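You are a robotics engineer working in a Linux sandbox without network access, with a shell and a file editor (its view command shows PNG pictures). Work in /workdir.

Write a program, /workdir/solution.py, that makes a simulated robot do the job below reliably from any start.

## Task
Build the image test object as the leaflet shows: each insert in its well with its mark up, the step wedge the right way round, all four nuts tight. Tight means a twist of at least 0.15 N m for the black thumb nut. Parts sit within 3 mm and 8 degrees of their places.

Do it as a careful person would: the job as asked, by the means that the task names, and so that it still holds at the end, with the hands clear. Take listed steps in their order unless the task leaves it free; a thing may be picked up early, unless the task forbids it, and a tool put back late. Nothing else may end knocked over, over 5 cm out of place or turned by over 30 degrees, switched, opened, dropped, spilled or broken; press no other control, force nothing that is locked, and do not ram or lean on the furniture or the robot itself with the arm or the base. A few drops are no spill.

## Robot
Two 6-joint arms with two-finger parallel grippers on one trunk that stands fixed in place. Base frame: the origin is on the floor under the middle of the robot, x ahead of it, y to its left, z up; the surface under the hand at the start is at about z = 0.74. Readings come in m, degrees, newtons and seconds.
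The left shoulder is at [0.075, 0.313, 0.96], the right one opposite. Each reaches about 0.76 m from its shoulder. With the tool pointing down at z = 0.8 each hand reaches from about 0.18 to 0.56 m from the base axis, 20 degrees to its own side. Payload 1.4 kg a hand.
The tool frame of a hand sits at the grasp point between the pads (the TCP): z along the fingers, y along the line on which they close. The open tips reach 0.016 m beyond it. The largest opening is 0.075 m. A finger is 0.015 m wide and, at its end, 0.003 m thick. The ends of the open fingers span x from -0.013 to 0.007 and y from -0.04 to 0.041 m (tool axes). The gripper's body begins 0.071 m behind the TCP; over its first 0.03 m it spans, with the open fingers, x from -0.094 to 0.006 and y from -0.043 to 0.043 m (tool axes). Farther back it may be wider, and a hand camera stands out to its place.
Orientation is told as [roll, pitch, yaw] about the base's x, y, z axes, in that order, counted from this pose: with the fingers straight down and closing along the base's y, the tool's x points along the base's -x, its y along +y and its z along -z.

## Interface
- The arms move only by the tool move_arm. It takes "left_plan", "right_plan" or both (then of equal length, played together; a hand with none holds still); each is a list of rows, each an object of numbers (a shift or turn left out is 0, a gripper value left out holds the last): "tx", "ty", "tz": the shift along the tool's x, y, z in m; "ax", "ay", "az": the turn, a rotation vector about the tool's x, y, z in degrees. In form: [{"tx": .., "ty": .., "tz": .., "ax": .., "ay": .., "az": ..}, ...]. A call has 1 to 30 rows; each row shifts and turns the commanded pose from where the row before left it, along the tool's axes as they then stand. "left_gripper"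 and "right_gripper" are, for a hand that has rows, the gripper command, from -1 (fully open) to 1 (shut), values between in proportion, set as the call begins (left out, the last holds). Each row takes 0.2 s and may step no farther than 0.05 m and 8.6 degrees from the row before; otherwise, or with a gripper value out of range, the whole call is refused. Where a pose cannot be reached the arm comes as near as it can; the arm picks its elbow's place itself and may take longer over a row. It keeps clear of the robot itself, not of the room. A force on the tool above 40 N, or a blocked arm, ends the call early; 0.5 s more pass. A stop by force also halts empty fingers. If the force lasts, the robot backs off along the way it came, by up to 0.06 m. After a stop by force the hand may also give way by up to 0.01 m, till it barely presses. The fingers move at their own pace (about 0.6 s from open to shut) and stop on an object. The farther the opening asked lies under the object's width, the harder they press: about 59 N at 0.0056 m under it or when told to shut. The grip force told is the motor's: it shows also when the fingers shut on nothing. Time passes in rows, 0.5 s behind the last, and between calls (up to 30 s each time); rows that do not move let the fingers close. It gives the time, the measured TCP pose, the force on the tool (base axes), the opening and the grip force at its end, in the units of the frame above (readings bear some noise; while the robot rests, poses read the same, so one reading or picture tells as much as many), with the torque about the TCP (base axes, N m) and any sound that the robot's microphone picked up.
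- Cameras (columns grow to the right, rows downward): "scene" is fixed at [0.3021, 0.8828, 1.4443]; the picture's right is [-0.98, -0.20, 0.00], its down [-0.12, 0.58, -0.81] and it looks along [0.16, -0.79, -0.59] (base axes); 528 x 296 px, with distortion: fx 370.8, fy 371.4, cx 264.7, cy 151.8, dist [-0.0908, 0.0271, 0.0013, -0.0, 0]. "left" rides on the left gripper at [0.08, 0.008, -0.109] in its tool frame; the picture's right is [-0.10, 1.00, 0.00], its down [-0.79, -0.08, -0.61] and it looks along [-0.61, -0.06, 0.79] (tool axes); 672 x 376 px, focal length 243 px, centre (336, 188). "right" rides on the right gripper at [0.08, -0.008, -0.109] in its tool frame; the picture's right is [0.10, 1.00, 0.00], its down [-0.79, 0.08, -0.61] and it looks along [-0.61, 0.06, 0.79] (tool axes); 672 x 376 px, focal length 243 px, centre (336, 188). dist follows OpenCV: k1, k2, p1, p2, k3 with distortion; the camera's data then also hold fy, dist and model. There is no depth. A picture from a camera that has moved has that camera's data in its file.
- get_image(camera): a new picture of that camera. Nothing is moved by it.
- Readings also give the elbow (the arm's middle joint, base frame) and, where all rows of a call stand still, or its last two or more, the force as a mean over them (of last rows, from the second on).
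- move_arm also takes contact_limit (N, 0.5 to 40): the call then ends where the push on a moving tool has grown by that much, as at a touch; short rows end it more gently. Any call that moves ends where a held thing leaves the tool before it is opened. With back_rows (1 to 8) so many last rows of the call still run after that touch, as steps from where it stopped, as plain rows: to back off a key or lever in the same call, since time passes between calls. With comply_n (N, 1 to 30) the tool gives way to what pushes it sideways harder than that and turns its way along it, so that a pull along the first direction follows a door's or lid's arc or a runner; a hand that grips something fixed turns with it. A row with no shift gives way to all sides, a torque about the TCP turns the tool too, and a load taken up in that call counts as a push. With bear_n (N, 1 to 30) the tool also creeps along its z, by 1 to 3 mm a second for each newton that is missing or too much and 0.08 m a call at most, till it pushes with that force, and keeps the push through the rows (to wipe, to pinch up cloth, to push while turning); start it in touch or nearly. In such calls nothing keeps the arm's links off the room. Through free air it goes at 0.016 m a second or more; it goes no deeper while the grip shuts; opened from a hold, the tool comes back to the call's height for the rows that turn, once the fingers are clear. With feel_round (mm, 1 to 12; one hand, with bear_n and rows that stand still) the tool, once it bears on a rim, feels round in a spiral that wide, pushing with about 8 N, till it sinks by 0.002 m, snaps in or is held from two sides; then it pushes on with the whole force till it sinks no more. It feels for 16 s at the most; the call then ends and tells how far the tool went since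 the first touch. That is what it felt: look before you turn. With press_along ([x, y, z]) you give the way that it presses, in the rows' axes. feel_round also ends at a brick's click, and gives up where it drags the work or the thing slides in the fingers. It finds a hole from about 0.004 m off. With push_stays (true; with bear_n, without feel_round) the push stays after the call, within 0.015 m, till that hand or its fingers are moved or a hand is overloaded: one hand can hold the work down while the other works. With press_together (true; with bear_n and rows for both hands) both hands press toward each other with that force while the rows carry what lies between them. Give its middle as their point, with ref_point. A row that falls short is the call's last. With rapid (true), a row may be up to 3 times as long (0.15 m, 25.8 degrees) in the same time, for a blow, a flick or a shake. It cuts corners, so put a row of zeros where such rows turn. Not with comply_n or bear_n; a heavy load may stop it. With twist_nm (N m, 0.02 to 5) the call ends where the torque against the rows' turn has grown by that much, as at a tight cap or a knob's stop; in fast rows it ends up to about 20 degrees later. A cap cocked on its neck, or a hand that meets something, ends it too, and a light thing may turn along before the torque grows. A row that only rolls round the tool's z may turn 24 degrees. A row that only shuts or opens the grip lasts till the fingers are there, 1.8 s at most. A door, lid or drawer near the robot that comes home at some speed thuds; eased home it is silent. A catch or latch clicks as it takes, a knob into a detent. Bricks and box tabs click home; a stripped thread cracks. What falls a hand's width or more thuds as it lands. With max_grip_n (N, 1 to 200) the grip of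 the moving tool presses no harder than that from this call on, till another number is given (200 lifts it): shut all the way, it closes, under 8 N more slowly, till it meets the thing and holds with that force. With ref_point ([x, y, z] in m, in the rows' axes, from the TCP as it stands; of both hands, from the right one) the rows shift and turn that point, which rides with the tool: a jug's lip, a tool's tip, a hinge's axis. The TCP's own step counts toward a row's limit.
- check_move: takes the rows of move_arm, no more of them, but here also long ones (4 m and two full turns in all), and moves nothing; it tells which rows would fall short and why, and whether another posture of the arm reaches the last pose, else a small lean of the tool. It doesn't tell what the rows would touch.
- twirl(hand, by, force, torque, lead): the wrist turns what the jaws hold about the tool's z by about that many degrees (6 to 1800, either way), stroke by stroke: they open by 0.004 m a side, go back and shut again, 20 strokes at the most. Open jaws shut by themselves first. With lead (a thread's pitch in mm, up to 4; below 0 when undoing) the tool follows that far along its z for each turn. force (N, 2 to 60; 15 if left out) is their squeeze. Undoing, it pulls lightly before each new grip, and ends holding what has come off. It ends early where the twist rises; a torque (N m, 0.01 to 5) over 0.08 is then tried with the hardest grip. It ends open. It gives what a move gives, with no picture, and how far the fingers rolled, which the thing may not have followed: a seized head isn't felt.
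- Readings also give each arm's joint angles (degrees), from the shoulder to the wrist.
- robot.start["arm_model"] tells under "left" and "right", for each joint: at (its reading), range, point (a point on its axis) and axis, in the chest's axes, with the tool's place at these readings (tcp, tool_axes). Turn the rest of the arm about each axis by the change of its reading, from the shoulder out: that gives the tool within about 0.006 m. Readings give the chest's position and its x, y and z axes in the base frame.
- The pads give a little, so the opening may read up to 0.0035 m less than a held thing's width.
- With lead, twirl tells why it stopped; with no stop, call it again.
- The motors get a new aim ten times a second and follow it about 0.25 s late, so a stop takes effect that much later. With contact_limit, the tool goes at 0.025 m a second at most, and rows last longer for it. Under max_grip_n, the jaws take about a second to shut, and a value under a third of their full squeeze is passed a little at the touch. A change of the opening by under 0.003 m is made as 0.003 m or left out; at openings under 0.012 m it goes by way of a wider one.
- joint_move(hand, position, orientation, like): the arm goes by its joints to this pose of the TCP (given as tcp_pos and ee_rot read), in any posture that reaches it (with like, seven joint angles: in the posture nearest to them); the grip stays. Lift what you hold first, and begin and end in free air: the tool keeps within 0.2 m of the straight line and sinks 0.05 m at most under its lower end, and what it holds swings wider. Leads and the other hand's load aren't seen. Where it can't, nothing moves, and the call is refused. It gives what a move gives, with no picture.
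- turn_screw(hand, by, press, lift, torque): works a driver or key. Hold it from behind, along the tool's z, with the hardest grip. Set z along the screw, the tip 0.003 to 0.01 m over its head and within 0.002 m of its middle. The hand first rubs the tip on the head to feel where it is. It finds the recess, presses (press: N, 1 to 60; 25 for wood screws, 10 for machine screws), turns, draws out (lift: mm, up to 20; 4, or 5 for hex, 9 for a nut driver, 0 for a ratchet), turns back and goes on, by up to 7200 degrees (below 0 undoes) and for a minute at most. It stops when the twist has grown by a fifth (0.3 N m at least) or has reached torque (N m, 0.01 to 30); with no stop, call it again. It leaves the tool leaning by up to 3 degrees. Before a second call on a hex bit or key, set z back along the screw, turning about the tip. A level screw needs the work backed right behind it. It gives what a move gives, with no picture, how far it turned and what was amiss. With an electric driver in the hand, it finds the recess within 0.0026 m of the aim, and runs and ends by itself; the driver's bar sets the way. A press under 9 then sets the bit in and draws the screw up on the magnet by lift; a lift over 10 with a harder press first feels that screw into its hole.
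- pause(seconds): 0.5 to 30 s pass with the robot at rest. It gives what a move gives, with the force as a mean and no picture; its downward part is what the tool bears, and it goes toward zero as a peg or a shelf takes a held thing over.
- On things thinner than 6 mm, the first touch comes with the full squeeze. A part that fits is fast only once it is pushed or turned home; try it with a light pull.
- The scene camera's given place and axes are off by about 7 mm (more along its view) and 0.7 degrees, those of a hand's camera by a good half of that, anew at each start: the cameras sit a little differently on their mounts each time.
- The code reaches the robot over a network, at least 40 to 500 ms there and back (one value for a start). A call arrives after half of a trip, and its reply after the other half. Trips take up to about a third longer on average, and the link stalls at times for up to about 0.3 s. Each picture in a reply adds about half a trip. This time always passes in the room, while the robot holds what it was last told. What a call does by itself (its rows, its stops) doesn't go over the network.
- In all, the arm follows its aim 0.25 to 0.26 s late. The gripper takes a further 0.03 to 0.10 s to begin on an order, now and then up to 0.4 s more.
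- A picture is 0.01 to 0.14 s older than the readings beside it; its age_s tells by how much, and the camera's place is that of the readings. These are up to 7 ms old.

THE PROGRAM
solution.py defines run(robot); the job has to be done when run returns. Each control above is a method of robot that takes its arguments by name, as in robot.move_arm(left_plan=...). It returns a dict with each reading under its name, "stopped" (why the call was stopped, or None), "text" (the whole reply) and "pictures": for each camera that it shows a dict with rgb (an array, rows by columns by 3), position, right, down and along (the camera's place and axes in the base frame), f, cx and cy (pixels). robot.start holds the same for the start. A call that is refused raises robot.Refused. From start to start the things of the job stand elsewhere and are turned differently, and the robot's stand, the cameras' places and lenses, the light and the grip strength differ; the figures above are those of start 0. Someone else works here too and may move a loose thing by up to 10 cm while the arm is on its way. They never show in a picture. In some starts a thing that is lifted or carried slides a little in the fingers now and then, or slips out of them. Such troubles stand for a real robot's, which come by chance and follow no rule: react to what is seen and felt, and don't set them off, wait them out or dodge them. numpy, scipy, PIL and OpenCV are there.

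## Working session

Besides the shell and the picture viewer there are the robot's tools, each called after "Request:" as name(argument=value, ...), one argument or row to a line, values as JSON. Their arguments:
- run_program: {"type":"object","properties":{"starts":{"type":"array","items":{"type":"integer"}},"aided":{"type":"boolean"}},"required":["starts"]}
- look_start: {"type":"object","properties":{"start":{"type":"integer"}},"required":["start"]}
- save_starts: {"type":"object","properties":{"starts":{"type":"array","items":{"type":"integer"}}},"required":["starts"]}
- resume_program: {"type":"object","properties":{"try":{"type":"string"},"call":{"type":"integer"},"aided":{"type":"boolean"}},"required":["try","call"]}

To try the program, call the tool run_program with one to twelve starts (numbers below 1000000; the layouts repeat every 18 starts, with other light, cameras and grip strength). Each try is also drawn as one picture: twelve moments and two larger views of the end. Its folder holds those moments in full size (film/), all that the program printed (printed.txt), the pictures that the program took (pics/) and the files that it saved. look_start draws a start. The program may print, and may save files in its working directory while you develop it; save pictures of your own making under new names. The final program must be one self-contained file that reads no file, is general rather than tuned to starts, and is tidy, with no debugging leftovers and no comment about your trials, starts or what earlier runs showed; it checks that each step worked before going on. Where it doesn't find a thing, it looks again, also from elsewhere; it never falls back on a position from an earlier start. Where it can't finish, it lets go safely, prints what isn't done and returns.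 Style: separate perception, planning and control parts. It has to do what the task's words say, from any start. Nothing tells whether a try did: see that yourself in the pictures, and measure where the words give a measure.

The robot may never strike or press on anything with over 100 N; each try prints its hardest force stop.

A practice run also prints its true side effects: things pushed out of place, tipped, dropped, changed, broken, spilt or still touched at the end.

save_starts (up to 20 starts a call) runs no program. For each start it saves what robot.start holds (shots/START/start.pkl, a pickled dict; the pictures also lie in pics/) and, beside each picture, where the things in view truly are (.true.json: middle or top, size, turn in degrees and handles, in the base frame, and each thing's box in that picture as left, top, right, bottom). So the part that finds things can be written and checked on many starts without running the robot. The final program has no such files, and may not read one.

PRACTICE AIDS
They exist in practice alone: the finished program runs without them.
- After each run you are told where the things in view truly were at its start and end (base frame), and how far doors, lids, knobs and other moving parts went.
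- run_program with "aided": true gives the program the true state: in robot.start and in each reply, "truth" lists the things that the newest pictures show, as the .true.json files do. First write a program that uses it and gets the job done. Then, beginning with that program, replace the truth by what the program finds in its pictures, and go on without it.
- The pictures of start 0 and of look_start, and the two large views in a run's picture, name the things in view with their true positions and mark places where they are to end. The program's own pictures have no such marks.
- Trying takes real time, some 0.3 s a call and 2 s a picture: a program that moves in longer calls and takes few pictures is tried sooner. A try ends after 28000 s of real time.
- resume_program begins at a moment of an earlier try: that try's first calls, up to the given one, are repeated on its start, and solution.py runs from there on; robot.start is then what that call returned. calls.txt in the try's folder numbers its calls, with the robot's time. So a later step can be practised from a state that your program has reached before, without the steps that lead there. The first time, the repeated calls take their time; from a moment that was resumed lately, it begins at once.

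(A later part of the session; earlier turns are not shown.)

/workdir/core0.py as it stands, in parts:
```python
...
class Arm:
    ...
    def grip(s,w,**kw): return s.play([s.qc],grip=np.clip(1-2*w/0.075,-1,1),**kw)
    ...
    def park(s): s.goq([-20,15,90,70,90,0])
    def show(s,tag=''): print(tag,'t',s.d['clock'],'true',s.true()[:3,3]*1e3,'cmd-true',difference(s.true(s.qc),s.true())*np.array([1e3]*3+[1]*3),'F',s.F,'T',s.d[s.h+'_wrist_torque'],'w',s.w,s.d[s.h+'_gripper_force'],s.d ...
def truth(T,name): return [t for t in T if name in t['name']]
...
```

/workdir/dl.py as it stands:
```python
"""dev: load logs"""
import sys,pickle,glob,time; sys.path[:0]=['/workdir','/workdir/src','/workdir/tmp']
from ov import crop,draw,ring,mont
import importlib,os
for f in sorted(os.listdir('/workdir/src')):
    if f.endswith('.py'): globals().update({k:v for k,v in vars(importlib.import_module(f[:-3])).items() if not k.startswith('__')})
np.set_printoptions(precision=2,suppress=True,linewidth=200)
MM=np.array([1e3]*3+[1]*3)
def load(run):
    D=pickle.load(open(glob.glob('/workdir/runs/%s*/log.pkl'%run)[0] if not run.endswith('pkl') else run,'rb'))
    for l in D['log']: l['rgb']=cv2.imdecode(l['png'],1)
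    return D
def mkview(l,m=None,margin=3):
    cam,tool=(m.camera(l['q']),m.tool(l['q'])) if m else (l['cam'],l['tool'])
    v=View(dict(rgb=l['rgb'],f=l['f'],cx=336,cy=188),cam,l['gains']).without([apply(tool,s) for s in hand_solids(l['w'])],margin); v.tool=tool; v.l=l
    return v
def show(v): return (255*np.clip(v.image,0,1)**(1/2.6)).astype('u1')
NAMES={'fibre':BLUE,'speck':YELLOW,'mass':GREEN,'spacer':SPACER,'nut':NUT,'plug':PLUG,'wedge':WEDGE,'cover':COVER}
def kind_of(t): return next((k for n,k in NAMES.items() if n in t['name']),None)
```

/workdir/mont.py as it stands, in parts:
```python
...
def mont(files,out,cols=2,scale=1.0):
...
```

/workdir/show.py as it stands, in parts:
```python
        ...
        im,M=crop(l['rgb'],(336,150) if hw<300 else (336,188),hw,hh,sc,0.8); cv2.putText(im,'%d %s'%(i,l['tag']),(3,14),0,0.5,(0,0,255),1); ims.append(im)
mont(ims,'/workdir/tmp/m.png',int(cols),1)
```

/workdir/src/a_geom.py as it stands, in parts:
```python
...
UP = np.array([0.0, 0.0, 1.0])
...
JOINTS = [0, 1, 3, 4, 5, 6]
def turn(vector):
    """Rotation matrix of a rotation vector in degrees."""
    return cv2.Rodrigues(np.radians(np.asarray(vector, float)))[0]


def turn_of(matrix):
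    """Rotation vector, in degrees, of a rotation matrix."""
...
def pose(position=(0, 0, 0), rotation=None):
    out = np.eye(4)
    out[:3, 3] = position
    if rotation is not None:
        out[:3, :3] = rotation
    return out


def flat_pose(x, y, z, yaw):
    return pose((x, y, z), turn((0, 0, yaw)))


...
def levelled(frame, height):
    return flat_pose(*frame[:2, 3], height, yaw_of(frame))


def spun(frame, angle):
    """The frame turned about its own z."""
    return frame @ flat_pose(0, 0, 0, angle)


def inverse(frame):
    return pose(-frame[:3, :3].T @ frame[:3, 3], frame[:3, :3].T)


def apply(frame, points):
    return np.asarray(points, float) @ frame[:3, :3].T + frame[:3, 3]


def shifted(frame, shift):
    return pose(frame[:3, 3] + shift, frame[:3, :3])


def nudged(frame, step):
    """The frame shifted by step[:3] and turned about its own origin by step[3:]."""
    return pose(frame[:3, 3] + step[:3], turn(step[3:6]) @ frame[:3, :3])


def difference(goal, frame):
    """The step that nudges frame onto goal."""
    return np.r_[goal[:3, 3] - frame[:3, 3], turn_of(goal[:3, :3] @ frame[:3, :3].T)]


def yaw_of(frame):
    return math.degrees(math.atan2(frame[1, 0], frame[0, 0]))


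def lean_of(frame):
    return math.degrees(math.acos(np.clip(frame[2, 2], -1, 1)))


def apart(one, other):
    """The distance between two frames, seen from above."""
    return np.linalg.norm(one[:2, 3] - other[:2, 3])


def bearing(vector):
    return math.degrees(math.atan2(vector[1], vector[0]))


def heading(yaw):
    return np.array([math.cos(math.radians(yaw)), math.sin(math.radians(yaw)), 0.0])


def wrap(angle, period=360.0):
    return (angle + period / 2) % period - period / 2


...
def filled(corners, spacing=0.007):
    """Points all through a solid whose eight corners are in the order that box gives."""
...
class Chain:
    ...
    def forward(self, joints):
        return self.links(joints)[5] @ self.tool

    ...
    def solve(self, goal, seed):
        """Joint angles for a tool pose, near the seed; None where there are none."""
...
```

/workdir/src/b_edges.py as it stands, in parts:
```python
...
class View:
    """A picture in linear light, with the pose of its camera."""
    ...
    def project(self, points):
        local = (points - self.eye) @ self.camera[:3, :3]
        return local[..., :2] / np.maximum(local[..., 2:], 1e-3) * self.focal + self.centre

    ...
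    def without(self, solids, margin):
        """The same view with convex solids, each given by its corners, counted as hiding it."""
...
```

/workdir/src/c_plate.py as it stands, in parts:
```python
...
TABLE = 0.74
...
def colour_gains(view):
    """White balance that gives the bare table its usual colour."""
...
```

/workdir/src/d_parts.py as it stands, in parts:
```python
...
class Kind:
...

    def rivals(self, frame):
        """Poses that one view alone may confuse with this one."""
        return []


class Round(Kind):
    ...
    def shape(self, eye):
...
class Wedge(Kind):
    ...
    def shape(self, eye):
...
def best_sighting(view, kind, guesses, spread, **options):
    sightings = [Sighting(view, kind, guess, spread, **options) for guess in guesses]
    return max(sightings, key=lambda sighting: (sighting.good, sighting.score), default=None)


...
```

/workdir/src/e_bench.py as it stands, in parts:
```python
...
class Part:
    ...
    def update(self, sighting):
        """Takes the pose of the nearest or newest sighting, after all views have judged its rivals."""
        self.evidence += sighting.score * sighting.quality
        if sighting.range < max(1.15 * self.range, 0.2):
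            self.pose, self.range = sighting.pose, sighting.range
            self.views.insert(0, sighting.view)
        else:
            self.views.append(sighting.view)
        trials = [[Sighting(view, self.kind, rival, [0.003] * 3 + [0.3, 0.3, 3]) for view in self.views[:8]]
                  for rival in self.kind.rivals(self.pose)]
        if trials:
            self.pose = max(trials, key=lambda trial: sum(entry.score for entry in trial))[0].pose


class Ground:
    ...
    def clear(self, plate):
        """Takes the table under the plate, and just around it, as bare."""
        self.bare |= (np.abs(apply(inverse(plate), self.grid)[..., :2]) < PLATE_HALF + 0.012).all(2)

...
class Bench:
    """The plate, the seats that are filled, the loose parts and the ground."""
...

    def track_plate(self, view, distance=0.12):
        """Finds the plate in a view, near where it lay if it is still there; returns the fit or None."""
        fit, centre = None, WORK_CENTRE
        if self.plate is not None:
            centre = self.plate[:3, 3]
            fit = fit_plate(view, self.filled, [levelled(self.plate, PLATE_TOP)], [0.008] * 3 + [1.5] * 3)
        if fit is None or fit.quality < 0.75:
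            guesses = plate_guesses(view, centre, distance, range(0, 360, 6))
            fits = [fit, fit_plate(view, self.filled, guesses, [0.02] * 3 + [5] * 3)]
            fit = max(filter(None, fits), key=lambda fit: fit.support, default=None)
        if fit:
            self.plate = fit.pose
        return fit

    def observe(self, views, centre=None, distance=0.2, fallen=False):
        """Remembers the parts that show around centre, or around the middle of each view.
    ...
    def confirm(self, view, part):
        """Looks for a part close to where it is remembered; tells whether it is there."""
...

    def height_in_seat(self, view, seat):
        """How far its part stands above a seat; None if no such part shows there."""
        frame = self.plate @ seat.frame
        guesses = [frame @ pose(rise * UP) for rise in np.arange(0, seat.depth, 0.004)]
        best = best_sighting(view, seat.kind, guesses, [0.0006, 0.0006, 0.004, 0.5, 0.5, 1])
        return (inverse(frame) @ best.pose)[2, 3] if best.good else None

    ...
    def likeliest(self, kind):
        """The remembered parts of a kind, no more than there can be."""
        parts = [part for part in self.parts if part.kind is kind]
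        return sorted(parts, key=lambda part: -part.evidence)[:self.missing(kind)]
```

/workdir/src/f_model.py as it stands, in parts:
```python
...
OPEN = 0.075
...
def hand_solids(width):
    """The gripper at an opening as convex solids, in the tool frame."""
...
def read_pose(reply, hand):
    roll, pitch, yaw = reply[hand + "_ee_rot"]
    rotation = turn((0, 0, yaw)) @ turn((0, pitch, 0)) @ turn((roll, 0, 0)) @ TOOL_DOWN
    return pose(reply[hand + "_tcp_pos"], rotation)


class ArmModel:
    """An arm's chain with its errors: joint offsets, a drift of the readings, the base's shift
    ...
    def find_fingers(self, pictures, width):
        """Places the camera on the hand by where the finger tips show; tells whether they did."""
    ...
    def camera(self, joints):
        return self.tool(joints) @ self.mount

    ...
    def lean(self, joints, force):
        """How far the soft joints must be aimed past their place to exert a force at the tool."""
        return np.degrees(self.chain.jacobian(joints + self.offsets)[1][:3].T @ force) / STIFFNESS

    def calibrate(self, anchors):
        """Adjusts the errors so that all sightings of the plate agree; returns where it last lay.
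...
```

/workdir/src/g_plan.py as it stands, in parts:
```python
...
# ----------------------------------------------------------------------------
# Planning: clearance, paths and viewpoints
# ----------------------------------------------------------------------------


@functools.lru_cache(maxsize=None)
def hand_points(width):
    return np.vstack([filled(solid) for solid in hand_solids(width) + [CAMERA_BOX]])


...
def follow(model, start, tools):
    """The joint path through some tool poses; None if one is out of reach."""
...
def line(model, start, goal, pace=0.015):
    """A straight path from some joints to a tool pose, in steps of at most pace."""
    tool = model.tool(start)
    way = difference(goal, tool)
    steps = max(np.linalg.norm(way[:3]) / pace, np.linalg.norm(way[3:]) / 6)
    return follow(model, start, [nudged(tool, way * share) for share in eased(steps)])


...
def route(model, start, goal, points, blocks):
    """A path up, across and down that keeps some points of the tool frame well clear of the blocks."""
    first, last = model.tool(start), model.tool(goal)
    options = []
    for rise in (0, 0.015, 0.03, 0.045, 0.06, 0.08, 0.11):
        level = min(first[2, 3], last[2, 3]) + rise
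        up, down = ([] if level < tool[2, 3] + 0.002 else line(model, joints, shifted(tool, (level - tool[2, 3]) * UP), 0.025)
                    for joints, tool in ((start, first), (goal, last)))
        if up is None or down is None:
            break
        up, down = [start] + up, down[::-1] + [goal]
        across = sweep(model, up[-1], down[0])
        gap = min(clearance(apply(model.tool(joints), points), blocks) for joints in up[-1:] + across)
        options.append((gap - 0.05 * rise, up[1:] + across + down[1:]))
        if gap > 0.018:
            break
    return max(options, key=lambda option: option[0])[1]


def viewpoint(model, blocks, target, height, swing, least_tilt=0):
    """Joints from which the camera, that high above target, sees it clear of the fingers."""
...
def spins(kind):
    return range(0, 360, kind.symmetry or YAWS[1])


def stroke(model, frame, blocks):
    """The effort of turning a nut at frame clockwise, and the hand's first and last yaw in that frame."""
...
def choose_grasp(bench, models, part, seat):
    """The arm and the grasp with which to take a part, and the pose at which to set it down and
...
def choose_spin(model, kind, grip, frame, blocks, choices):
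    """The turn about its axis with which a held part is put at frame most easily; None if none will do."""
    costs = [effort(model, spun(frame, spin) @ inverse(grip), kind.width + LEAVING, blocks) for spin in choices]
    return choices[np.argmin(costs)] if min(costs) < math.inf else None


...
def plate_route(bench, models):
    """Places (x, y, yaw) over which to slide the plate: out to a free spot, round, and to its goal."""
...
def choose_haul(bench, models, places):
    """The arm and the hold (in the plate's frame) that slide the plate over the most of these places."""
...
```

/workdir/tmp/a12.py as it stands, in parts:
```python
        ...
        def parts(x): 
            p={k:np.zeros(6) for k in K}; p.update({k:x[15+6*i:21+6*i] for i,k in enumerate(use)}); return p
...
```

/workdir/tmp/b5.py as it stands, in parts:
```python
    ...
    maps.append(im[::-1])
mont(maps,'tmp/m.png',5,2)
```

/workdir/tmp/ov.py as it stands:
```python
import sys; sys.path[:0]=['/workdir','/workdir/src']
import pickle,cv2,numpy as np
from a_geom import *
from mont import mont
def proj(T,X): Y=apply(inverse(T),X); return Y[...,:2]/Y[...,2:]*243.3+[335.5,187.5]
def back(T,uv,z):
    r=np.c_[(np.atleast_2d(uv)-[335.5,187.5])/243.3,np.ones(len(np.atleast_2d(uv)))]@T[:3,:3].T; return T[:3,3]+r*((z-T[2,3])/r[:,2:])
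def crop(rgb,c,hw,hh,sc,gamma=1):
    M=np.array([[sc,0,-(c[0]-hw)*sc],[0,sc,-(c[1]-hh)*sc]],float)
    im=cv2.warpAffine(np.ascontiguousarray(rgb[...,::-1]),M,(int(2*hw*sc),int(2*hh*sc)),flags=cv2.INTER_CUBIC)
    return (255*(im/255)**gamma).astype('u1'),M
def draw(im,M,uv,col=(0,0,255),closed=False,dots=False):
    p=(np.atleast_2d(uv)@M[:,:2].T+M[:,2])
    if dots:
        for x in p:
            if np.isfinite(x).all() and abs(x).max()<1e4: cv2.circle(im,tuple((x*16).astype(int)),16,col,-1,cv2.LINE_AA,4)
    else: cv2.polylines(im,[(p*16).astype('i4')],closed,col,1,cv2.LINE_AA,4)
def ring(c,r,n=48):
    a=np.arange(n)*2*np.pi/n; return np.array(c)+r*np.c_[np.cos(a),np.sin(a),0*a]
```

```bash
cd /workdir; cat > src/h_arm.py <<'E'
from g_plan import *
# ----------------------------------------------------------------------------
# Control: one arm
# ----------------------------------------------------------------------------

PARK = np.array([-25.0, 15, 90, 70, 90, 0])
GRIP_FORCE = 30


class Setback(Exception):
    """A step did not work."""


class Arm:
    """Moves an arm along joint paths, making up for the friction and the softness of its joints.

    lags holds how far each joint trails its command, going down and going up. held is the part
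    in the fingers and grip its pose in the tool frame.
    """

    def __init__(self, robot, hand):
        self.robot, self.hand, self.model = robot, hand, ArmModel(robot.start, hand)
        self.lags = np.array([[-0.33, -0.7, -0.45, -0.35, -0.45, -0.42], [0.27, 0.7, 0.35, 0.4, 0.45, 0.42]])
        self.gains, self.held, self.grip = np.ones(3), None, None
        self.read(robot.start)
        self.anchor()

    def read(self, reply):
        """Takes the joints from a reply, refined by the tool pose, which is told more finely."""
        self.reply, self.width = reply, reply[self.hand + "_grip_width"]
        joints = np.array(reply[self.hand + "_joint angles"])[JOINTS]
        tool, jacobian = self.model.chain.jacobian(joints)
        weights = np.array([1000.0] * 3 + [1] * 3)
        system = np.vstack([jacobian * weights[:, None], np.eye(6)])
        wanted = np.r_[difference(read_pose(reply, self.hand), tool) * weights, np.zeros(6)]
        self.joints = joints + np.linalg.lstsq(system, wanted, rcond=None)[0]

    @property
    def tool(self):
        return self.model.tool(self.joints)

    def anchor(self):
        """Sets the commanded pose to the present one, so that it is known exactly."""
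        reply, hand = self.reply, self.hand
        self.command = read_pose(reply, hand)
        self.read(self.robot.joint_move(hand=hand, position=list(reply[hand + "_tcp_pos"]),
                                        orientation=list(reply[hand + "_ee_rot"]),
                                        like=list(reply[hand + "_joint angles"])))

    def commands(self, path, pushes, relax):
        """Joint commands that lead the path by friction and by the forces to be exerted.

        With relax they end where friction holds the joints from both sides. Also gives the way
        that each joint last went.
        """
        middle, band = self.lags.mean(0), np.diff(self.lags, axis=0)[0] / 2
        load = UP * (self.held.kind.weight if self.held else 0)
        commands, ways = [], np.zeros(6)
        for before, joints, push in zip([self.joints] + path, path, np.broadcast_to(pushes, (len(path), 3))):
            ways = np.where(np.abs(joints - before) > 0.01, np.sign(joints - before), ways)
            commands.append(joints + middle + band * ways + self.model.lean(joints, push + load))
        return commands + [commands[-1], commands[-1] - band * ways] * relax, ways

    def rows(self, commands, scale):
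        """The rows for joint commands, rounded as the robot rounds them, with the poses they give."""
        rows, reached = [], self.command
        for joints in commands:
            start, goal = reached, self.model.chain.forward(joints)
            whole = difference(goal, start)
            count = int(max(np.linalg.norm(whole[:3]) / 0.049, np.linalg.norm(whole[3:]) / 8.5) / scale) + 1
            for part in range(1, count + 1):
                step = inverse(reached) @ nudged(start, whole * part / count)
                shift, spin = np.round(step[:3, 3], 4), np.round(turn_of(step[:3, :3]), 2)
                reached = reached @ pose(shift, turn(spin))
                rows.append((dict(zip(("tx", "ty", "tz", "ax", "ay", "az"), np.r_[shift, spin].tolist())), reached))
        return rows

    def send(self, rows, width, **options):
        if width is not None:
            options[self.hand + "_gripper"] = float(np.clip(1 - 2 * width / OPEN, -1, 1))
        for first in range(0, len(rows), 30):
            plan, poses = zip(*rows[first:first + 30])
            self.read(self.robot.move_arm(**{self.hand + "_plan": list(plan)}, **options))
            self.command = poses[-1]
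            if self.reply["stopped"] or "out of reach" in self.reply["text"]:
                self.command = read_pose(self.reply, self.hand)
                raise Setback(self.reply["stopped"] or "a pose is out of reach")
        if self.held and not self.holds(self.held.kind):
            raise Setback(f"the {self.held.kind.name} has left the fingers")

    def play(self, path, width=None, push=0.0, relax=True, free=False, **options):
        """Follows a joint path. From a path through free air it learns the joints' lags."""
        commands, ways = self.commands(path, push, relax)
        self.send(self.rows(commands, 3 if options.get("rapid") else 1), width, **options)
        if free:
            self.lags += 0.3 * np.clip(path[-1] - self.joints, -0.4, 0.4) * [ways < 0, ways > 0]

    def slide(self, *tools, pace=0.01, **options):
        """Goes straight from one tool pose to the next."""
        path = [self.joints]
        for tool in tools:
            path += line(self.model, path[-1], tool, pace) or self.out_of_reach()
        self.play(path[1:], **options)

    def trace(self, tools, **options):
        """Goes through tool poses, one to a row."""
        self.play(follow(self.model, self.joints, tools) or self.out_of_reach(), **options)

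    def travel(self, goal, blocks, width=None):
        """Goes over all blocks to some joint angles or to a tool pose."""
        joints = goal if goal.ndim == 1 else self.model.solve(goal)
        if joints is None:
            self.out_of_reach()
        points = hand_points(round(max(self.width, width or 0), 2))
        if self.held:
            points = np.vstack([points, apply(self.grip, self.held.kind.bulk)])
        self.play(route(self.model, self.joints, joints, points, blocks), width, free=True)

    def out_of_reach(self):
        raise Setback(f"the {self.hand} arm does not reach there")

    def holds(self, kind):
        return abs(self.width + 0.001 - kind.width) < 0.0035

    def close(self, force=GRIP_FORCE):
        self.send([({"tz": 0.0}, self.command)], 0.0, max_grip_n=force)

    def release(self, width):
        """Stops pressing on what the fingers hold, then opens them."""
        self.held = None
        self.play([self.joints], relax=False)
        self.send([({"tz": 0.0}, self.command)], width)

    def look(self):
        picture = self.robot.get_image(camera=self.hand)["pictures"][self.hand]
        view = View(picture, self.model.camera(self.joints), self.gains)
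        view.picture, view.joints = picture, self.joints
        return view.without([apply(self.tool, solid) for solid in hand_solids(self.width)], 3)
E
python3 - <<'E'
s=open('/workdir/src/e_bench.py').read()
s=s.replace('''        if sighting.range < max(1.15 * self.range, 0.2):
            self.pose, self.range = sighting.pose, sighting.range
''','''        if sighting.range < max(1.15 * self.range, 0.2):
            self.pose, self.range = self.kind.turned_like(sighting.pose, self.pose), sighting.range
''')
open('/workdir/src/e_bench.py','w').write(s)
s=open('/workdir/src/d_parts.py').read()
s=s.replace('''    def rivals(self, frame):
        """Poses that one view alone may confuse with this one."""
''','''    def turned_like(self, frame, other):
        """The frame, turned as near to the other as the part's symmetry allows."""
        angle = yaw_of(inverse(frame) @ other)
        return spun(frame, angle - (wrap(angle, self.symmetry) if self.symmetry else 0))

    def rivals(self, frame):
        """Poses that one view alone may confuse with this one."""
''')
open('/workdir/src/d_parts.py','w').write(s)
s=open('/workdir/src/g_plan.py').read()
s=s.replace('''    first, last = model.tool(start), model.tool(goal)
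    options = []
''','''    first, last = model.tool(start), model.tool(goal)
    blocks, options = np.vstack([blocks, LOW_THINGS]), []
''')
s=s.replace('''# Planning: clearance, paths and viewpoints
# ----------------------------------------------------------------------------

''','''# Planning: clearance, paths and viewpoints
# ----------------------------------------------------------------------------

LOW_THINGS = (0, 0, 0, 1, 1, 0, TABLE + 0.035)

''')
open('/workdir/src/g_plan.py','w').write(s)
E
grep -n "def show\|def crop\|def draw\|def mont\|def ring" -A8 tmp/ov.py | head -80; tail -5 runs/017*/calls.txt; ls runs/017*
```

```text
8:def crop(rgb,c,hw,hh,sc,gamma=1):
9-    M=np.array([[sc,0,-(c[0]-hw)*sc],[0,sc,-(c[1]-hh)*sc]],float)
10-    im=cv2.warpAffine(np.ascontiguousarray(rgb[...,::-1]),M,(int(2*hw*sc),int(2*hh*sc)),flags=cv2.INTER_CUBIC)
11-    return (255*(im/255)**gamma).astype('u1'),M
12:def draw(im,M,uv,col=(0,0,255),closed=False,dots=False):
13-    p=(np.atleast_2d(uv)@M[:,:2].T+M[:,2])
14-    if dots:
15-        for x in p:
16-            if np.isfinite(x).all() and abs(x).max()<1e4: cv2.circle(im,tuple((x*16).astype(int)),16,col,-1,cv2.LINE_AA,4)
17-    else: cv2.polylines(im,[(p*16).astype('i4')],closed,col,1,cv2.LINE_AA,4)
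18:def ring(c,r,n=48):
19-    a=np.arange(n)*2*np.pi/n; return np.array(c)+r*np.c_[np.cos(a),np.sin(a),0*a]
73 88.2 s get_image
74 91.1 s move_arm
75 91.3 s get_image
76 93.8 s move_arm
77 94.0 s get_image
calls.txt
film
film.png
log.pkl
pics
printed.txt
solution.py
```

```bash
cd /workdir; python3 - <<'E'
s=open('/workdir/src/h_arm.py').read()
a=s.index('    def look(self):')
s=s[:a]+'''    def picture(self):
        return self.robot.get_image(camera=self.hand)["pictures"][self.hand]

    def look(self, picture=None):
        view = View(picture or self.picture(), self.model.camera(self.joints), self.gains)
        return view.without([apply(self.tool, solid) for solid in hand_solids(self.width)], 3)

    def tune_camera(self):
        """Finds the camera's colour cast and its place on the hand; tells whether the fingers showed."""
        picture = self.picture()
        self.gains = self.gains * colour_gains(self.look(picture))
        return self.model.find_fingers([self.robot.start["pictures"][self.hand], picture], self.width)

    def find_held(self, view):
        """Corrects the grip by how the held part shows; returns the view without that part."""
        kind, guess = self.held.kind, self.tool @ self.grip
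        axes = turn((0, 0, bearing(self.tool[:3, 1]) - 90))
        guesses = [shifted(guess, axes @ (x, 0, z)) for x, z in box((0, 0.003, -0.003), (0, -0.003))]
        best = best_sighting(view, kind, guesses, [0.002, 0.0006, 0.002, 0.5, 3, 3], axes=axes)
        if best.good:
            self.grip = inverse(self.tool) @ kind.turned_like(best.pose, guess)
        return view.without([] if kind is COVER else [apply(self.tool @ self.grip, kind.corners)], 2)
'''
open('/workdir/src/h_arm.py','w').write(s)
E
cat > src/i_job.py <<'E'
from h_arm import *
# ----------------------------------------------------------------------------
# Control: the job
# ----------------------------------------------------------------------------

TOUR = [(75, 0.19, 0), (25, 0.15, 0), (10, 0.16, 35), (-25, 0.2, 0), (-75, 0.17, 0)]
SURVEY = [(0.3, 0.1, 0.27, 0), (0.3, 0.33, 0.25, 0), (0.48, 0.27, 0.22, 55), (0.6, 0.37, 0.2, 0),
          (0.6, 0.17, 0.2, 0), (0.48, 0.27, 0.22, -55)]
OVER_STUDS = STUD_HEIGHT + 0.008


class Job:
    """Builds the test object. place counts the places where the plate has lain."""

    def __init__(self, robot):
        self.arms = {arm.model: arm for arm in (Arm(robot, "right"), Arm(robot, "left"))}
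        self.bench, self.place, self.anchors, self.toured = Bench(), 0, {}, set()

    # Looking around

    def park(self, arm):
        if np.abs(arm.joints - PARK).max() > 5:
            arm.travel(PARK, self.bench.blocks())

    def use(self, arm):
        """Gets the other arm out of the way, and this one calibrated where the plate now lies."""
        for other in self.arms.values():
            if other is not arm:
                self.park(other)
        if self.bench.plate is not None and (arm, self.place) not in self.toured:
            self.tour(arm)
        return arm

    def look_at(self, arm, target, height, swing, tilt=0):
        """A view of target; None if the arm cannot give one."""
        blocks = self.bench.blocks()
        joints = viewpoint(arm.model, blocks, target, height, swing, tilt)
        if joints is None:
            return None
        arm.travel(joints, blocks, OPEN)
        return arm.look()

    def tour(self, arm):
        """Calibrates an arm by views of the plate from several sides, and returns these."""
        bench, model, views = self.bench, arm.model, []
        for swing, height, tilt in TOUR:
            view = self.look_at(arm, bench.plate[:3, 3], height, swing, tilt)
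            fit = view and bench.track_plate(view)
            if fit:
                model.sightings.append((arm.joints, inverse(view.camera) @ fit.pose, fit.deviation, self.place))
                bench.plate = model.calibrate(self.anchors)
                views.append((view, arm.joints))
        for view, joints in views:
            view.camera = model.camera(joints)
        self.anchors = {self.place: bench.plate}
        self.toured.add((arm, self.place))
        return [view for view, _ in views]

    def survey(self, arm):
        views = [self.look_at(arm, np.array([x, arm.model.side * y, TABLE]), height, swing)
                 for x, y, height, swing in SURVEY]
        return list(filter(None, views))

    def get_bearings(self):
        bench, views = self.bench, []
        for arm, other in itertools.permutations(self.arms.values()):
            self.park(other)
            for swing in (30, -10, 60):
                arm.travel(viewpoint(arm.model, bench.blocks(), WORK_CENTRE, 0.27, swing), bench.blocks())
                if arm.tune_camera() and bench.track_plate(arm.look(), 0.2):
                    break
            else:
                raise Setback("the pink plate was not found")
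            views += self.tour(arm) + self.survey(arm)
        for view in views:
            bench.ground.add(view)
        bench.ground.clear(bench.plate)
        bench.observe(views)

    def find_plate(self, arm, view):
        if not self.bench.track_plate(view):
            raise Setback("the pink plate was lost from sight")

    # The plate

    def bring_plate(self):
        """Slides the plate to where the arms reach all its seats."""
        for _ in range(4):
            places = plate_route(self.bench, self.arms)
            choice = places and choose_haul(self.bench, self.arms, places)
            if not choice:
                return
            model, hold, plates = choice
            self.haul(self.use(self.arms[model]), hold, plates)

    def haul(self, arm, hold, plates):
        """Takes the plate by the web between two wells, bears some of its weight and slides it."""
        bench, opening = self.bench, WEB.width + 0.012
        arm.travel(shifted(bench.plate @ hold, UP * (OVER_STUDS + WELL_DEPTH)), bench.blocks(), opening)
        self.find_plate(arm, arm.look())
        arm.slide(shifted(bench.plate @ hold, UP * 0.016), free=True)
        self.find_plate(arm, arm.look())
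        arm.slide(shifted(bench.plate @ hold, UP * 0.014), bench.plate @ hold, pace=0.005)
        arm.close(40)
        start = bench.plate @ hold
        tools = [shifted(plate @ hold, UP * (bench.plate[2, 3] - PLATE_TOP)) for plate in plates]
        steps = np.diff([tool[:3, 3] for tool in [start] + tools], axis=0)
        pushes = 3.5 * UP + 2.5 * steps / np.maximum(np.linalg.norm(steps, axis=1, keepdims=True), 0.003)
        arm.trace(tools, push=pushes, relax=False)
        arm.release(opening)
        bench.plate = levelled(arm.tool @ inverse(hold), PLATE_TOP)
        self.place += 1
        arm.slide(shifted(arm.tool, UP * 0.06), pace=0.02)
        self.find_plate(arm, arm.look())

    # Taking and putting

    def take(self, part, seat):
        """Picks a part up. Returns the arm, and where to set the part down if it cannot go to its seat."""
        bench, kind = self.bench, part.kind
        over = UP * (kind.height - kind.grip + 0.012)
        for _ in range(3):
            choice = choose_grasp(bench, self.arms, part, seat)
            if choice is None:
                raise Setback(f"the {kind.name} is out of reach")
            model, grasp, spot = choice
            arm, planned = self.use(self.arms[model]), part.pose
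            arm.travel(shifted(planned @ grasp, over), bench.blocks(), kind.width + TAKING)
            if not bench.confirm(arm.look(), part):
                bench.parts.remove(part)
                raise Setback(f"the {kind.name} is not where it was")
            if apart(part.pose, planned) < 0.012 and abs(yaw_of(inverse(planned) @ part.pose)) < 10:
                break
        tool = part.pose @ grasp
        arm.slide(shifted(tool, over - 0.004 * UP), tool, pace=0.008, free=True)
        arm.close()
        if not arm.holds(kind):
            raise Setback(f"the fingers missed the {kind.name}")
        arm.held, arm.grip = part, inverse(arm.tool) @ part.pose
        arm.grip[1, 3] = -arm.grip[1, 2] * (kind.grip + 0.005 - kind.height / 2)
        bench.parts.remove(part)
        return arm, spot

    def let_go(self, arm):
        """Opens the fingers a little and lifts them clear of the part, which it returns."""
        part, kind = arm.held, arm.held.kind
        part.pose = arm.tool @ arm.grip
        arm.release(kind.width + LEAVING)
        arm.slide(shifted(arm.tool, UP * (kind.height - kind.grip + 0.018)), pace=0.015)
        return part

    def set_down(self, arm, spot):
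        """Stands the held part on the table."""
        arm.travel(shifted(spot @ inverse(arm.grip), UP * 0.015), self.bench.blocks())
        arm.slide(shifted(spot @ inverse(arm.grip), -0.003 * UP), pace=0.006)
        self.bench.parts.append(self.let_go(arm))

    def seated_tool(self, arm, seat):
        """The tool's pose with the held part home in a seat."""
        bench, kind = self.bench, seat.kind
        frame, choices = bench.plate @ seat.frame, spins(kind)
        if kind is NUT:
            yaw = stroke(arm.model, frame, bench.blocks())[1]
            choices = [yaw - bearing(inverse(arm.grip)[:3, 1]) + 90]
        spin = choose_spin(arm.model, kind, arm.grip, frame, bench.blocks(), choices)
        if spin is None:
            raise Setback(f"the {kind.name} cannot be put in as it is held")
        return lambda rise=0.0: shifted(spun(bench.plate @ seat.frame, spin) @ inverse(arm.grip), rise * UP)

    def put(self, arm, seat):
        """Lowers the held part into its seat; tells whether it went in."""
        kind, tool = seat.kind, self.seated_tool(arm, seat)
        high, low = OVER_STUDS - seat.frame[2, 3] + kind.height / 2, seat.depth + 0.006
        arm.travel(tool(max(high, low + 0.002)), self.bench.blocks())
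        self.find_plate(arm, arm.find_held(arm.look()))
        for _ in range(3):
            arm.slide(tool(low + 0.002), tool(low), free=True)
            self.find_plate(arm, arm.find_held(arm.look()))
            if kind is NUT:
                return self.screw(arm, seat, tool)
            if self.sink(arm, seat, tool):
                return True
            arm.slide(shifted(arm.tool, 0.012 * UP))
        return False

    def sink(self, arm, seat, tool):
        """Goes down, feels round where the part meets a rim, and goes home once the part is in."""
        def rise():
            return arm.tool[2, 3] - tool()[2, 3]

        arm.slide(tool(seat.depth + 0.003), tool(seat.depth - 0.011), pace=0.005)
        if rise() > seat.depth - 0.004:
            shares = np.linspace(0, 1, 28)
            arm.trace([shifted(tool(seat.depth - 0.006), (0.002 + 0.006 * share) * heading(1440 * share))
                       for share in shares])
        if rise() > seat.depth - 0.003:
            return False
        if rise() > 0.0005:
            arm.slide(shifted(arm.tool, -UP * (rise() + 0.003)), pace=0.008)
        return rise() < 0.003

    def screw(self, arm, seat, tool):
        raise NotImplementedError

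    def check(self, arm, seat):
        """Counts a seat as filled if its part shows in it."""
        bench = self.bench
        bench.filled.append(seat)
        view = arm.look()
        height = bench.height_in_seat(view, seat) if bench.track_plate(view) else None
        if height is None or abs(height) > 0.0025:
            bench.filled.remove(seat)
            raise Setback(f"the {seat.kind.name} is not in its seat")

    def fill(self, seat):
        bench = self.bench
        while seat not in bench.filled:
            part = min(bench.likeliest(seat.kind), key=lambda part: apart(part.pose, bench.plate))
            arm, spot = self.take(part, seat)
            if spot is not None:
                self.set_down(arm, spot)
            elif self.put(arm, seat):
                self.let_go(arm)
                self.check(arm, seat)
            else:
                raise Setback(f"the {seat.kind.name} did not go in")

    def steps(self):
        return [self.get_bearings, self.bring_plate] + [functools.partial(self.fill, seat) for seat in self.bench.seats]
E
cat > devlog.py <<'E'
"""Development-only logging and checkpoints."""
import pickle, time, sys, os, cv2, numpy as np
from i_job import *
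import i_job
np.set_printoptions(precision=1,suppress=True,linewidth=200)
LOG=[]; MOVES=[]; CALLS=[0]; LAST={}; MM=np.array([1e3]*3+[1]*3); TXT=open('dev.txt','a',buffering=1)
NAMES={'fibre':BLUE,'speck':YELLOW,'mass':GREEN,'spacer':SPACER,'nut':NUT,'plug':PLUG,'wedge':WEDGE,'cover':COVER}
def kind_of(t): return next((k for n,k in NAMES.items() if n in t['name']),None)
def note(*a): print('[%d %.0fs]'%(CALLS[0],LAST.get('clock',0)),*a,file=TXT)
class Spy:
    def __init__(s,r): s.r=r; s.start=r.start; s.Refused=r.Refused
    def __getattr__(s,n):
        f=getattr(s.r,n)
        def g(**k):
            CALLS[0]+=1; d=f(**k); LAST[n]=d
            if 'clock' in d: LAST['clock']=d['clock']
            if n!='get_image': MOVES.append(dict(call=CALLS[0],n=n,tag=tag(4,5),k={a:(len(b) if 'plan' in a else b) for a,b in k.items()},d={a:b for a,b in d.items() if a not in('pictures','truth')}))
            if d.get('stopped'): note('STOPPED',d['stopped'])
            if 'heard' in d.get('text','').lower() or 'sound' in d.get('text','').lower(): note('SOUND',[l for l in d['text'].splitlines() if 'heard' in l.lower() or 'sound' in l.lower()])
            return d
        return g
def tag(skip,n=2):
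    f=sys._getframe(1); out=[]
    while f:
        if f.f_code.co_filename.endswith(('i_job.py','h_arm.py')): out.append(f.f_code.co_name)
        f=f.f_back
    return '<'.join(out[:n])
def wrap_method(cls,name,after,before=None):
    old=getattr(cls,name)
    def new(s,*a,**k):
        b=before(s,*a,**k) if before else None
        r=old(s,*a,**k); after(s,r,b,*a,**k); return r
    setattr(cls,name,new)
def after_look(s,v,b,*a):
    d=LAST['get_image']; v.index=len(LOG)
    LOG.append(dict(tag=tag(1),h=s.hand,q=s.joints,w=s.width,png=cv2.imencode('.png',d['pictures'][s.hand]['rgb'])[1],f=v.focal,cam=v.camera,tool=s.tool,gains=s.gains,errors=s.model.errors,truth=d.get('truth'),call=CALLS[0],clock=LAST.get('clock'),held=s.held and s.held.kind.name,grip=s.grip,plate=JOB[0].bench.plate,filled=[JOB[0].bench.seats.index(x) for x in JOB[0].bench.filled]))
wrap_method(Arm,'look',after_look)
JOB=[None]
def truth_plate():
    for t in LAST['get_image'].get('truth') or []:
        if 'pink' in t['name']: LAST['tp']=flat_pose(*t['centre'][:2],PLATE_TOP,t['yaw'])
    return LAST.get('tp')
def after_track(s,f,b,v,*a):
    tp=truth_plate(); LOG[-1]['fit']=f and f.pose
    note(' plate',tag(1),f and 'n%d q%.2f'%(f.support,f.quality),f and b is not None and 'd'+str(difference(f.pose,b)*MM),f and tp is not None and 'err'+str(difference(f.pose,tp)*MM) or '')
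wrap_method(Bench,'track_plate',after_track,lambda s,*a:s.plate)
def after_confirm(s,ok,b,v,p):
    T=[t for t in LAST['get_image'].get('truth') or [] if kind_of(t) is p.kind]
    note(' confirm',p.kind.name,ok,'d',difference(p.pose,b)*MM,'err',min([(p.pose[:3,3]-t['centre'])*1e3 for t in T],key=np.linalg.norm,default=None))
wrap_method(Bench,'confirm',after_confirm,lambda s,v,p:p.pose)
BS=[None]
import h_arm,e_bench
def bs(*a,**k): BS[0]=best_sighting(*a,**k); return BS[0]
h_arm.best_sighting=bs; e_bench.best_sighting=bs
def sg(): return 'q%.2f c%.2f s%.2f'%(BS[0].quality,BS[0].colour,BS[0].share)
def after_held(s,r,b,v): LOG[-1]['grip2']=s.grip; note(' held',sg(),'d',difference(s.grip,b)*MM)
wrap_method(Arm,'find_held',after_held,lambda s,v:s.grip)
def after_height(s,h,b,v,seat):
    tp=truth_plate(); e=''
    T=[t for t in LAST['get_image'].get('truth') or [] if kind_of(t) is seat.kind]
    if T and tp is not None:
        e=min([difference(inverse(tp)@flat_pose(*t['centre'],t['yaw']),seat.frame)*MM for t in T],key=lambda d:np.linalg.norm(d[:3])); e[5]=wrap(e[5],seat.kind.symmetry or 1e-3); e=e[[0,1,2,5]]
    note(' height',h and '%.1f'%(h*1e3),sg(),'true',e)
wrap_method(Bench,'height_in_seat',after_height)
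def after_play(s,r,b,path,*a,**k):
    t=tag(1,3)
    if 'look_at' in t or 'park' in t: return
    note('  move',t,len(path),'miss',difference(s.tool,s.model.tool(path[-1]))*MM,'w%.1f'%(s.width*1e3),'z%.1f'%(s.tool[2,3]*1e3))
wrap_method(Arm,'play',after_play)
wrap_method(Arm,'close',lambda s,r,b,*a:note('  close w%.1f'%(s.width*1e3),s.reply[s.hand+'_gripper_force']))
wrap_method(Job,'tour',lambda s,r,b,arm:note('tour',arm.hand,len(r),'misfit %.2f'%arm.model.misfit,arm.model.errors/arm.model.SPREADS))
def cg(*a):
    c=choose_grasp(*a); note('grasp',a[2].kind.name,a[2].pose[:3,3]*100,c and ('RL'[c[0].side>0],round(180-lean_of(c[1])),c[2] is not None and c[2][:2,3]*100)); return c
i_job.choose_grasp=cg
class P(pickle.Pickler):
    def persistent_id(s,o):
        if isinstance(o,Kind) and o in KINDS: return 'K%d'%KINDS.index(o)
        if isinstance(o,Spy): return 'R'
class U(pickle.Unpickler):
    def persistent_load(s,i): return s.robot if i=='R' else KINDS[int(i[1:])]
def checkpoint(job,k):
    keep={p:p.views for p in job.bench.parts}
    for p in keep: p.views=p.views[:3] if p.kind is WEDGE else []
    with open('ck%02d.pkl'%k,'wb') as f: P(f).dump((job,CALLS[0]))
    for p in keep: p.views=keep[p]
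    note('CHECKPOINT',k,'call',CALLS[0],'cpu %.0f'%time.process_time())
def restore(path,robot):
    u=U(open(path,'rb')); u.robot=robot; job,CALLS[0]=u.load(); return job
def save(**k): pickle.dump(dict(log=LOG,moves=MOVES,**k),open('log.pkl','wb'))
E
cat > solution.py <<'E'
import sys, glob, json, traceback; sys.path[:0]=['/workdir','/workdir/src']
import devlog
from devlog import *
def run(robot):
    C=json.load(open('/workdir/tmp/cfg.json')); robot=Spy(robot); first=0
    if C.get('run'):
        first=C['ck']; job=restore(glob.glob('/workdir/runs/%s*/ck%02d.pkl'%(C['run'],first))[0],robot)
    else: job=Job(robot)
    JOB[0]=job
    try:
        if C.get('script'): exec(open('/workdir/tmp/'+C['script']+'.py').read(),dict(globals(),job=job,robot=robot)); return
        for k,step in list(enumerate(job.steps()))[first:C.get('stop',99)]:
            step(); checkpoint(job,k+1)
    except Exception as e:
        note(traceback.format_exc()); print('FAILED',repr(e))
    finally: save(start=robot.start)
E
echo '{"stop":4}' > tmp/cfg.json
```

```text
(no output)
```

Request:
run_program(
  starts=[0],
  aided=true,
)

```text
start 0: the program ran to its end; ended at 201 s after 104 calls; force stops 0; side effects: none; picture: runs/018_start0/film.png
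truly, at the start (base frame, m): pink insert plate middle [0.534, 0.039, 0.766], turned 111.0 degrees; blue fibre insert middle [0.545, 0.29, 0.758], turned -90.0 degrees; yellow speck insert middle [0.649, 0.356, 0.758], turned -90.0 degrees; green mass insert middle [0.597, 0.224, 0.758], turned -90.0 degrees; green mass insert middle [0.649, 0.29, 0.758], turned -90.0 degrees; blue fibre insert middle [0.597, 0.356, 0.758], turned -90.0 degrees; yellow speck insert middle [0.545, 0.224, 0.758], turned -90.0 degrees; yellow speck insert middle [0.597, 0.29, 0.758], turned -90.0 degrees; green mass insert middle [0.545, 0.356, 0.758], turned -90.0 degrees; blue fibre insert middle [0.649, 0.224, 0.758], turned -90.0 degrees; step wedge middle [0.441, 0.254, 0.758], turned 0.0 degrees; clear cover plate middle [0.545, -0.176, 0.753], turned 0.0 degrees; red contrast plug middle [0.282, -0.231, 0.751], turned 0.0 degrees; white spacer middle [0.493, 0.356, 0.753], turned -90.0 degrees; white spacer middle [0.493, 0.29, 0.753], turned -90.0 degrees; white spacer middle [0.493, 0.224, 0.753], turned -90.0 degrees
truly, at the end (base frame, m): pink insert plate middle [0.355, -0.006, 0.766], turned 101.0 degrees; blue fibre insert middle [0.328, -0.066, 0.764], turned 91.0 degrees; yellow speck insert middle [0.649, 0.356, 0.758], turned -90.0 degrees; green mass insert middle [0.597, 0.224, 0.758], turned -90.0 degrees; green mass insert middle [0.649, 0.29, 0.758], turned -90.0 degrees; blue fibre insert middle [0.597, 0.356, 0.758], turned -90.0 degrees; yellow speck insert middle [0.545, 0.224, 0.758], turned -90.0 degrees; yellow speck insert middle [0.597, 0.29, 0.758], turned -90.0 degrees; green mass insert middle [0.545, 0.356, 0.758], turned -90.0 degrees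; blue fibre insert middle [0.358, -0.022, 0.764], turned -70.0 degrees; step wedge middle [0.441, 0.254, 0.758], turned 0.0 degrees; clear cover plate middle [0.545, -0.176, 0.753], turned 0.0 degrees; red contrast plug middle [0.282, -0.231, 0.751], turned 0.0 degrees; white spacer middle [0.493, 0.356, 0.753], turned -90.0 degrees; white spacer middle [0.493, 0.29, 0.753], turned -90.0 degrees; white spacer middle [0.493, 0.224, 0.753], turned -90.0 degrees
```

```bash
cd /workdir; cut -c1-190 runs/018*/dev.txt; tail -2 runs/018*/calls.txt
```

```text
[4 6s]   move travel<get_bearings 6 miss [ 0.2 -0.5 -1.7 -0.3  0.2 -0. ] w74.9 z933.6
[6 6s]  plate get_bearings n325 q0.90 False err[ 8.6 30.6 17.4  4.6 -3.5 -0.3]
[8 9s]  plate tour<get_bearings n350 q0.85 d[ 0.2  0.   0.9  0.4 -0.5  0.5] err[ 8.8 30.6 18.3  5.  -4.   0.2]
[10 12s]  plate tour<get_bearings n367 q0.90 d[-8.2 -3.7 -3.9 -0.2  0.6 -0.4] err[-0.3 26.  -3.9 -0.2  0.6  0.2]
[12 15s]  plate tour<get_bearings n358 q0.91 d[ 1.1  0.7 -1.4  0.1 -0.3 -0.1] err[-5.8 18.3 -1.4  0.1 -0.3  0.5]
[12 15s] tour right 3 misfit 0.81 [ 0.   1.2 -0.4  1.3  0.  -0.5  0.8  1.3  0.6  0.  -0.   0.2 -0.9  0.1  0.6  0.  -0.3  0.8  0.4 -0.2]
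[26 42s]   move travel<get_bearings 17 miss [-0.1 -0.3  1.4 -0.1  0.1  0.1] w74.9 z938.3
[28 42s]  plate get_bearings n347 q0.90 d[  8.1 -32.3   1.1  -3.6  -0.8   1. ] err[ -0.8 -13.9   1.1  -3.6  -0.8   1.5]
[30 45s]  plate tour<get_bearings n324 q0.88 d[ 4.   3.7  2.8 -0.  -0.7 -0.4] err[  3.2 -10.2   3.9  -3.6  -1.4   1. ]
[32 47s]  plate tour<get_bearings n359 q0.91 d[-3.2  1.5 -1.7  0.1  0.1 -0. ] err[-12.1  20.   -1.7   0.1   0.1   0.5]
[34 50s]  plate tour<get_bearings n307 q0.86 d[-0.8 -0.5 -0.6 -0.4  0.1  0. ] err[-9.8 17.9 -0.6 -0.4  0.1  0.5]
[36 54s]  plate tour<get_bearings n342 q0.90 d[ 1.3 -2.7  1.6 -0.4 -0.2  0.1] err[-7.7 15.8  1.6 -0.4 -0.2  0.6]
[36 54s] tour left 4 misfit 0.38 [ 0.4  0.3  0.2  0.5  0.8 -0.6  0.6  0.3  0.2 -0.7  0.8  0.2  0.3  0.3  0.5 -0.1 -0.5  0.4  0.6  0.2]
[48 72s] CHECKPOINT 1 call 48 cpu 15
[49 90s]   move travel<haul<bring_plate 14 miss [ 1.1  1.7  4.  -0.2 -0.1  0.1] w32.0 z822.6
[50 90s]  plate find_plate<haul n305 q0.85 d[-0.5  0.1 -0.8  0.1 -0.  -0. ] err[-9.4 18.6 -0.8  0.1 -0.   0.5]
[51 93s]   move slide<haul<bring_plate 6 miss [0.4 0.6 2.5 0.1 0.  0.2] w32.0 z787.3
[52 93s]  plate find_plate<haul n312 q0.87 d[-0.7  0.2 -0.   0.1  0.  -0.1] err[-10.1  18.8  -0.8   0.2   0.    0.4]
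[53 96s]   move slide<haul<bring_plate 8 miss [ 0.  -1.1 -0.3 -0.1 -0.1 -0.3] w32.0 z768.5
[54 98s]   close w14.7 31.2
[55 103s]   move trace<haul<bring_plate 23 miss [ 1.4 -1.7 -0.4 -0.1 -0.5  0.3] w14.7 z768.4
[56 104s]   move release<haul<bring_plate 1 miss [ 0.6  1.4 -1.1  0.3 -0.1  0.1] w14.7 z767.2
[58 107s]   move slide<haul<bring_plate 5 miss [-0.   2.1 -3.3  0.3  0.2  0.1] w31.7 z823.9
[59 107s]  plate find_plate<haul n318 q0.87 d[ 3.4 -0.   1.  -0.2  0.2  0. ] err[-9.4 16.5  1.  -0.2  0.2  0.9]
[59 107s] CHECKPOINT 2 call 59 cpu 16
[59 107s] grasp blue insert [53.4 31.1 75.9] ('L', 0, False)
[61 110s]  plate tour<use n326 q0.90 d[-0.3  0.6 -0.6  0.   0.2 -0.1] err[-9.7 17.1  0.4 -0.1  0.3  0.8]
[63 113s]  plate tour<use n290 q0.90 d[-0.8 -0.5  0.1 -0.1  0.2 -0. ] err[-10.5  16.6   0.1  -0.1   0.2   0.8]
[65 117s]  plate tour<use n354 q0.90 d[ 0.7 -0.8  1.3 -0.1  0.1  0.1] err[-9.5 16.2  1.3 -0.1  0.1  1. ]
[67 120s]  plate tour<use n286 q0.88 d[0.3 1.5 0.  0.1 0.2 0.1] err[-9.2 18.5  0.   0.1  0.2  1. ]
[69 124s]  plate tour<use n303 q0.89 d[-0.3  0.5  0.1 -0.   0.1  0. ] err[-9.6 17.8  0.1 -0.   0.1  0.9]
[69 124s] tour left 5 misfit 0.38 [ 0.4  0.3  0.4  0.6  0.8 -0.6  0.8  0.3  0.  -0.8  0.7  0.1  0.2 -0.4  0.4  0.1 -1.2  0.5  0.5  0.1]
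[71 132s]   move travel<take<fill 29 miss [-1.1 -0.3 -0.4  0.1  0.2  0.2] w40.3 z800.7
[72 132s]  confirm blue insert True d [-0.9 -1.6 -3.9  0.2  0.1  2.8] err [-12.2  19.3  -2.8]
[73 135s]   move slide<take<fill 8 miss [-0.2  0.   0.3  0.1  0.   0.1] w40.3 z771.5
[74 136s]   close w20.8 26.2
[76 145s]   move travel<put<fill 32 miss [ 0.4 -1.3 -1.5 -0.1  0.2  0.1] w20.8 z827.0
[77 145s]  held q0.95 c0.95 s0.48 d [-1.8 -0.3 -0.2  0.1  0.3 -9.4]
[77 145s]  plate find_plate<put n207 q0.88 d[ 0.7  0.4  0.5 -0.   0.1  0.2] err[-8.6 17.7  0.5 -0.   0.1  1.1]
[78 148s]   move slide<put<fill 7 miss [-0.8 -0.  -2.1  0.1  0.1 -0.1] w20.8 z793.7
[79 148s]  held q0.93 c0.92 s0.48 d [ 4.6  0.6 -5.  -0.4  4.   2.4]
[79 148s]  plate find_plate<put n202 q0.89 d[-0.3  0.2 -0.2  0.   0.  -0.1] err[-8.9 17.9  0.3 -0.   0.1  1. ]
[80 150s]   move slide<sink<put 8 miss [ 0.6 -1.2 10.9 -0.  -0.3  0.2] w20.8 z784.6
[81 157s]   move trace<sink<put 28 miss [-4.2 -1.1  6.5  0.2  0.3 -0.2] w20.8 z785.3
[82 159s]   move slide<put<fill 3 miss [-2.4  0.9 -3.1  0.3  0.3 -0.1] w20.8 z794.2
[83 161s]   move slide<put<fill 4 miss [-1.4  2.6 -3.6  0.6  0.4 -0. ] w20.8 z787.1
[84 161s]  held q0.70 c0.93 s0.48 d [-1.1 -0.   0.9 -0.5 -1.6 -0.9]
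[84 161s]  plate find_plate<put n194 q0.88 d[-1.2 -0.5 -0.2  0.   0.1 -0.1] err[-10.1  17.4   0.1   0.    0.2   0.9]
[85 164s]   move slide<sink<put 7 miss [-0.9  0.4 10.5  0.1  0.1 -0.2] w20.8 z784.9
[86 170s]   move trace<sink<put 28 miss [-3.9  1.  -2.1  0.6  0.5 -0.2] w20.8 z777.3
[87 172s]   move slide<sink<put 2 miss [-1.1 -0.4  4.4  0.   0.1 -0.1] w20.8 z776.8
[88 172s]   move release<let_go<fill 1 miss [-0.5 -0.2  0.3  0.   0.  -0.1] w20.8 z777.1
[90 176s]   move slide<let_go<fill 4 miss [-1.6  1.5 -4.2  0.2  0.1 -0. ] w28.8 z804.8
[91 176s]  plate check<fill n202 q0.80 d[ 0.3  0.1  0.1  0.  -0.1  0. ] err[-9.8 17.4  0.2  0.   0.1  0.9]
[91 176s]  height -1.2 q0.71 c0.75 s0.95 true [  0.3  -0.    0.  -10. ]
[91 176s] CHECKPOINT 3 call 91 cpu 18
[91 176s] grasp blue insert [64.  24.5 75.6] ('L', 30, False)
[92 181s]   move travel<take<fill 21 miss [ 1.2  0.3  1.9  0.  -0.5  0.1] w39.7 z801.2
[93 181s]  confirm blue insert True d [-0.9 -3.  -0.1  0.1 -0.3 -0.3] err [-9.5 18.  -1.6]
[94 184s]   move slide<take<fill 8 miss [ 2.   0.3  3.9  0.1 -0.4  0. ] w39.7 z777.1
[95 186s]   close w21.1 25.9
[96 191s]   move travel<put<fill 20 miss [ 0.3 -0.4 -0.6 -0.2  0.2  0. ] w21.1 z832.9
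[97 191s]  held q0.89 c0.94 s0.71 d [-1.  -0.4  1.3  2.1  0.6  3.6]
[97 191s]  plate find_plate<put n267 q0.83 d[ 1.2 -0.  -0.  -0.1 -0.1  0.1] err[-8.6 17.4  0.2 -0.1 -0.1  1. ]
[98 194s]   move slide<put<fill 7 miss [-0.8 -0.  -0.6  0.2  0.3 -0.2] w21.1 z800.5
[99 194s]  held q0.83 c0.95 s0.68 d [ 0.9  0.1 -1.3  0.8  0.5  1.5]
[99 194s]  plate find_plate<put n262 q0.82 d[-0.5  0.2 -0.1 -0.1 -0.   0. ] err[-9.1 17.6  0.1 -0.1 -0.1  1. ]
[100 197s]   move slide<sink<put 7 miss [ 1.6 -0.7  0.8  0.1 -0.3  0.2] w21.1 z784.2
[101 198s]   move release<let_go<fill 1 miss [-0.4 -0.5  0.1 -0.  -0.  -0.1] w21.1 z784.3
[103 200s]   move slide<let_go<fill 4 miss [-1.   3.  -3.2  0.4  0.3  0.1] w29.1 z813.0
[104 200s]  plate check<fill n273 q0.77 d[ 0.4 -0.  -0.1  0.  -0.  -0. ] err[-8.7 17.6  0.  -0.1 -0.1  1. ]
[104 200s]  height -0.8 q0.63 c0.79 s1.00 true [-0.3  0.1  0.   9. ]
[104 200s] CHECKPOINT 4 call 104 cpu 19
103 200.5 s move_arm
104 200.7 s get_image
```

```bash
cd /workdir; cat > tmp/v1.py <<'E'
from dl import *
# v1 RUN call... : crops around the tool with held / part overlay
D=load(sys.argv[1]); ims=[]; K={k.name:k for k in KINDS}
for l in D['log']:
    if str(l['call']) not in sys.argv[3:]: continue
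    v=mkview(l); hw,hh,sc=map(float,sys.argv[2].split(','))
    im,M=crop(show(v),v.project(apply(l['tool'],(0,0,.022))),hw,hh,sc)
    if l['held']:
        k=K[l['held']]
        for g,col in ((l['grip'],(0,0,255)),(l.get('grip2'),(0,255,0))):
            if g is not None:
                P=l['tool']@g; draw(im,M,v.project(apply(P,k.shape(apply(inverse(P),v.eye))[:,:3])),col,dots=True)
    cv2.putText(im,str(l['call']),(3,14),0,.5,(255,255,255)); ims.append(im)
mont(ims,'tmp/m.png',4,1)
E
./r v1 018 40,45,4.5 72 77 79 84 93 97 99 104
```

```text
(no output)
```

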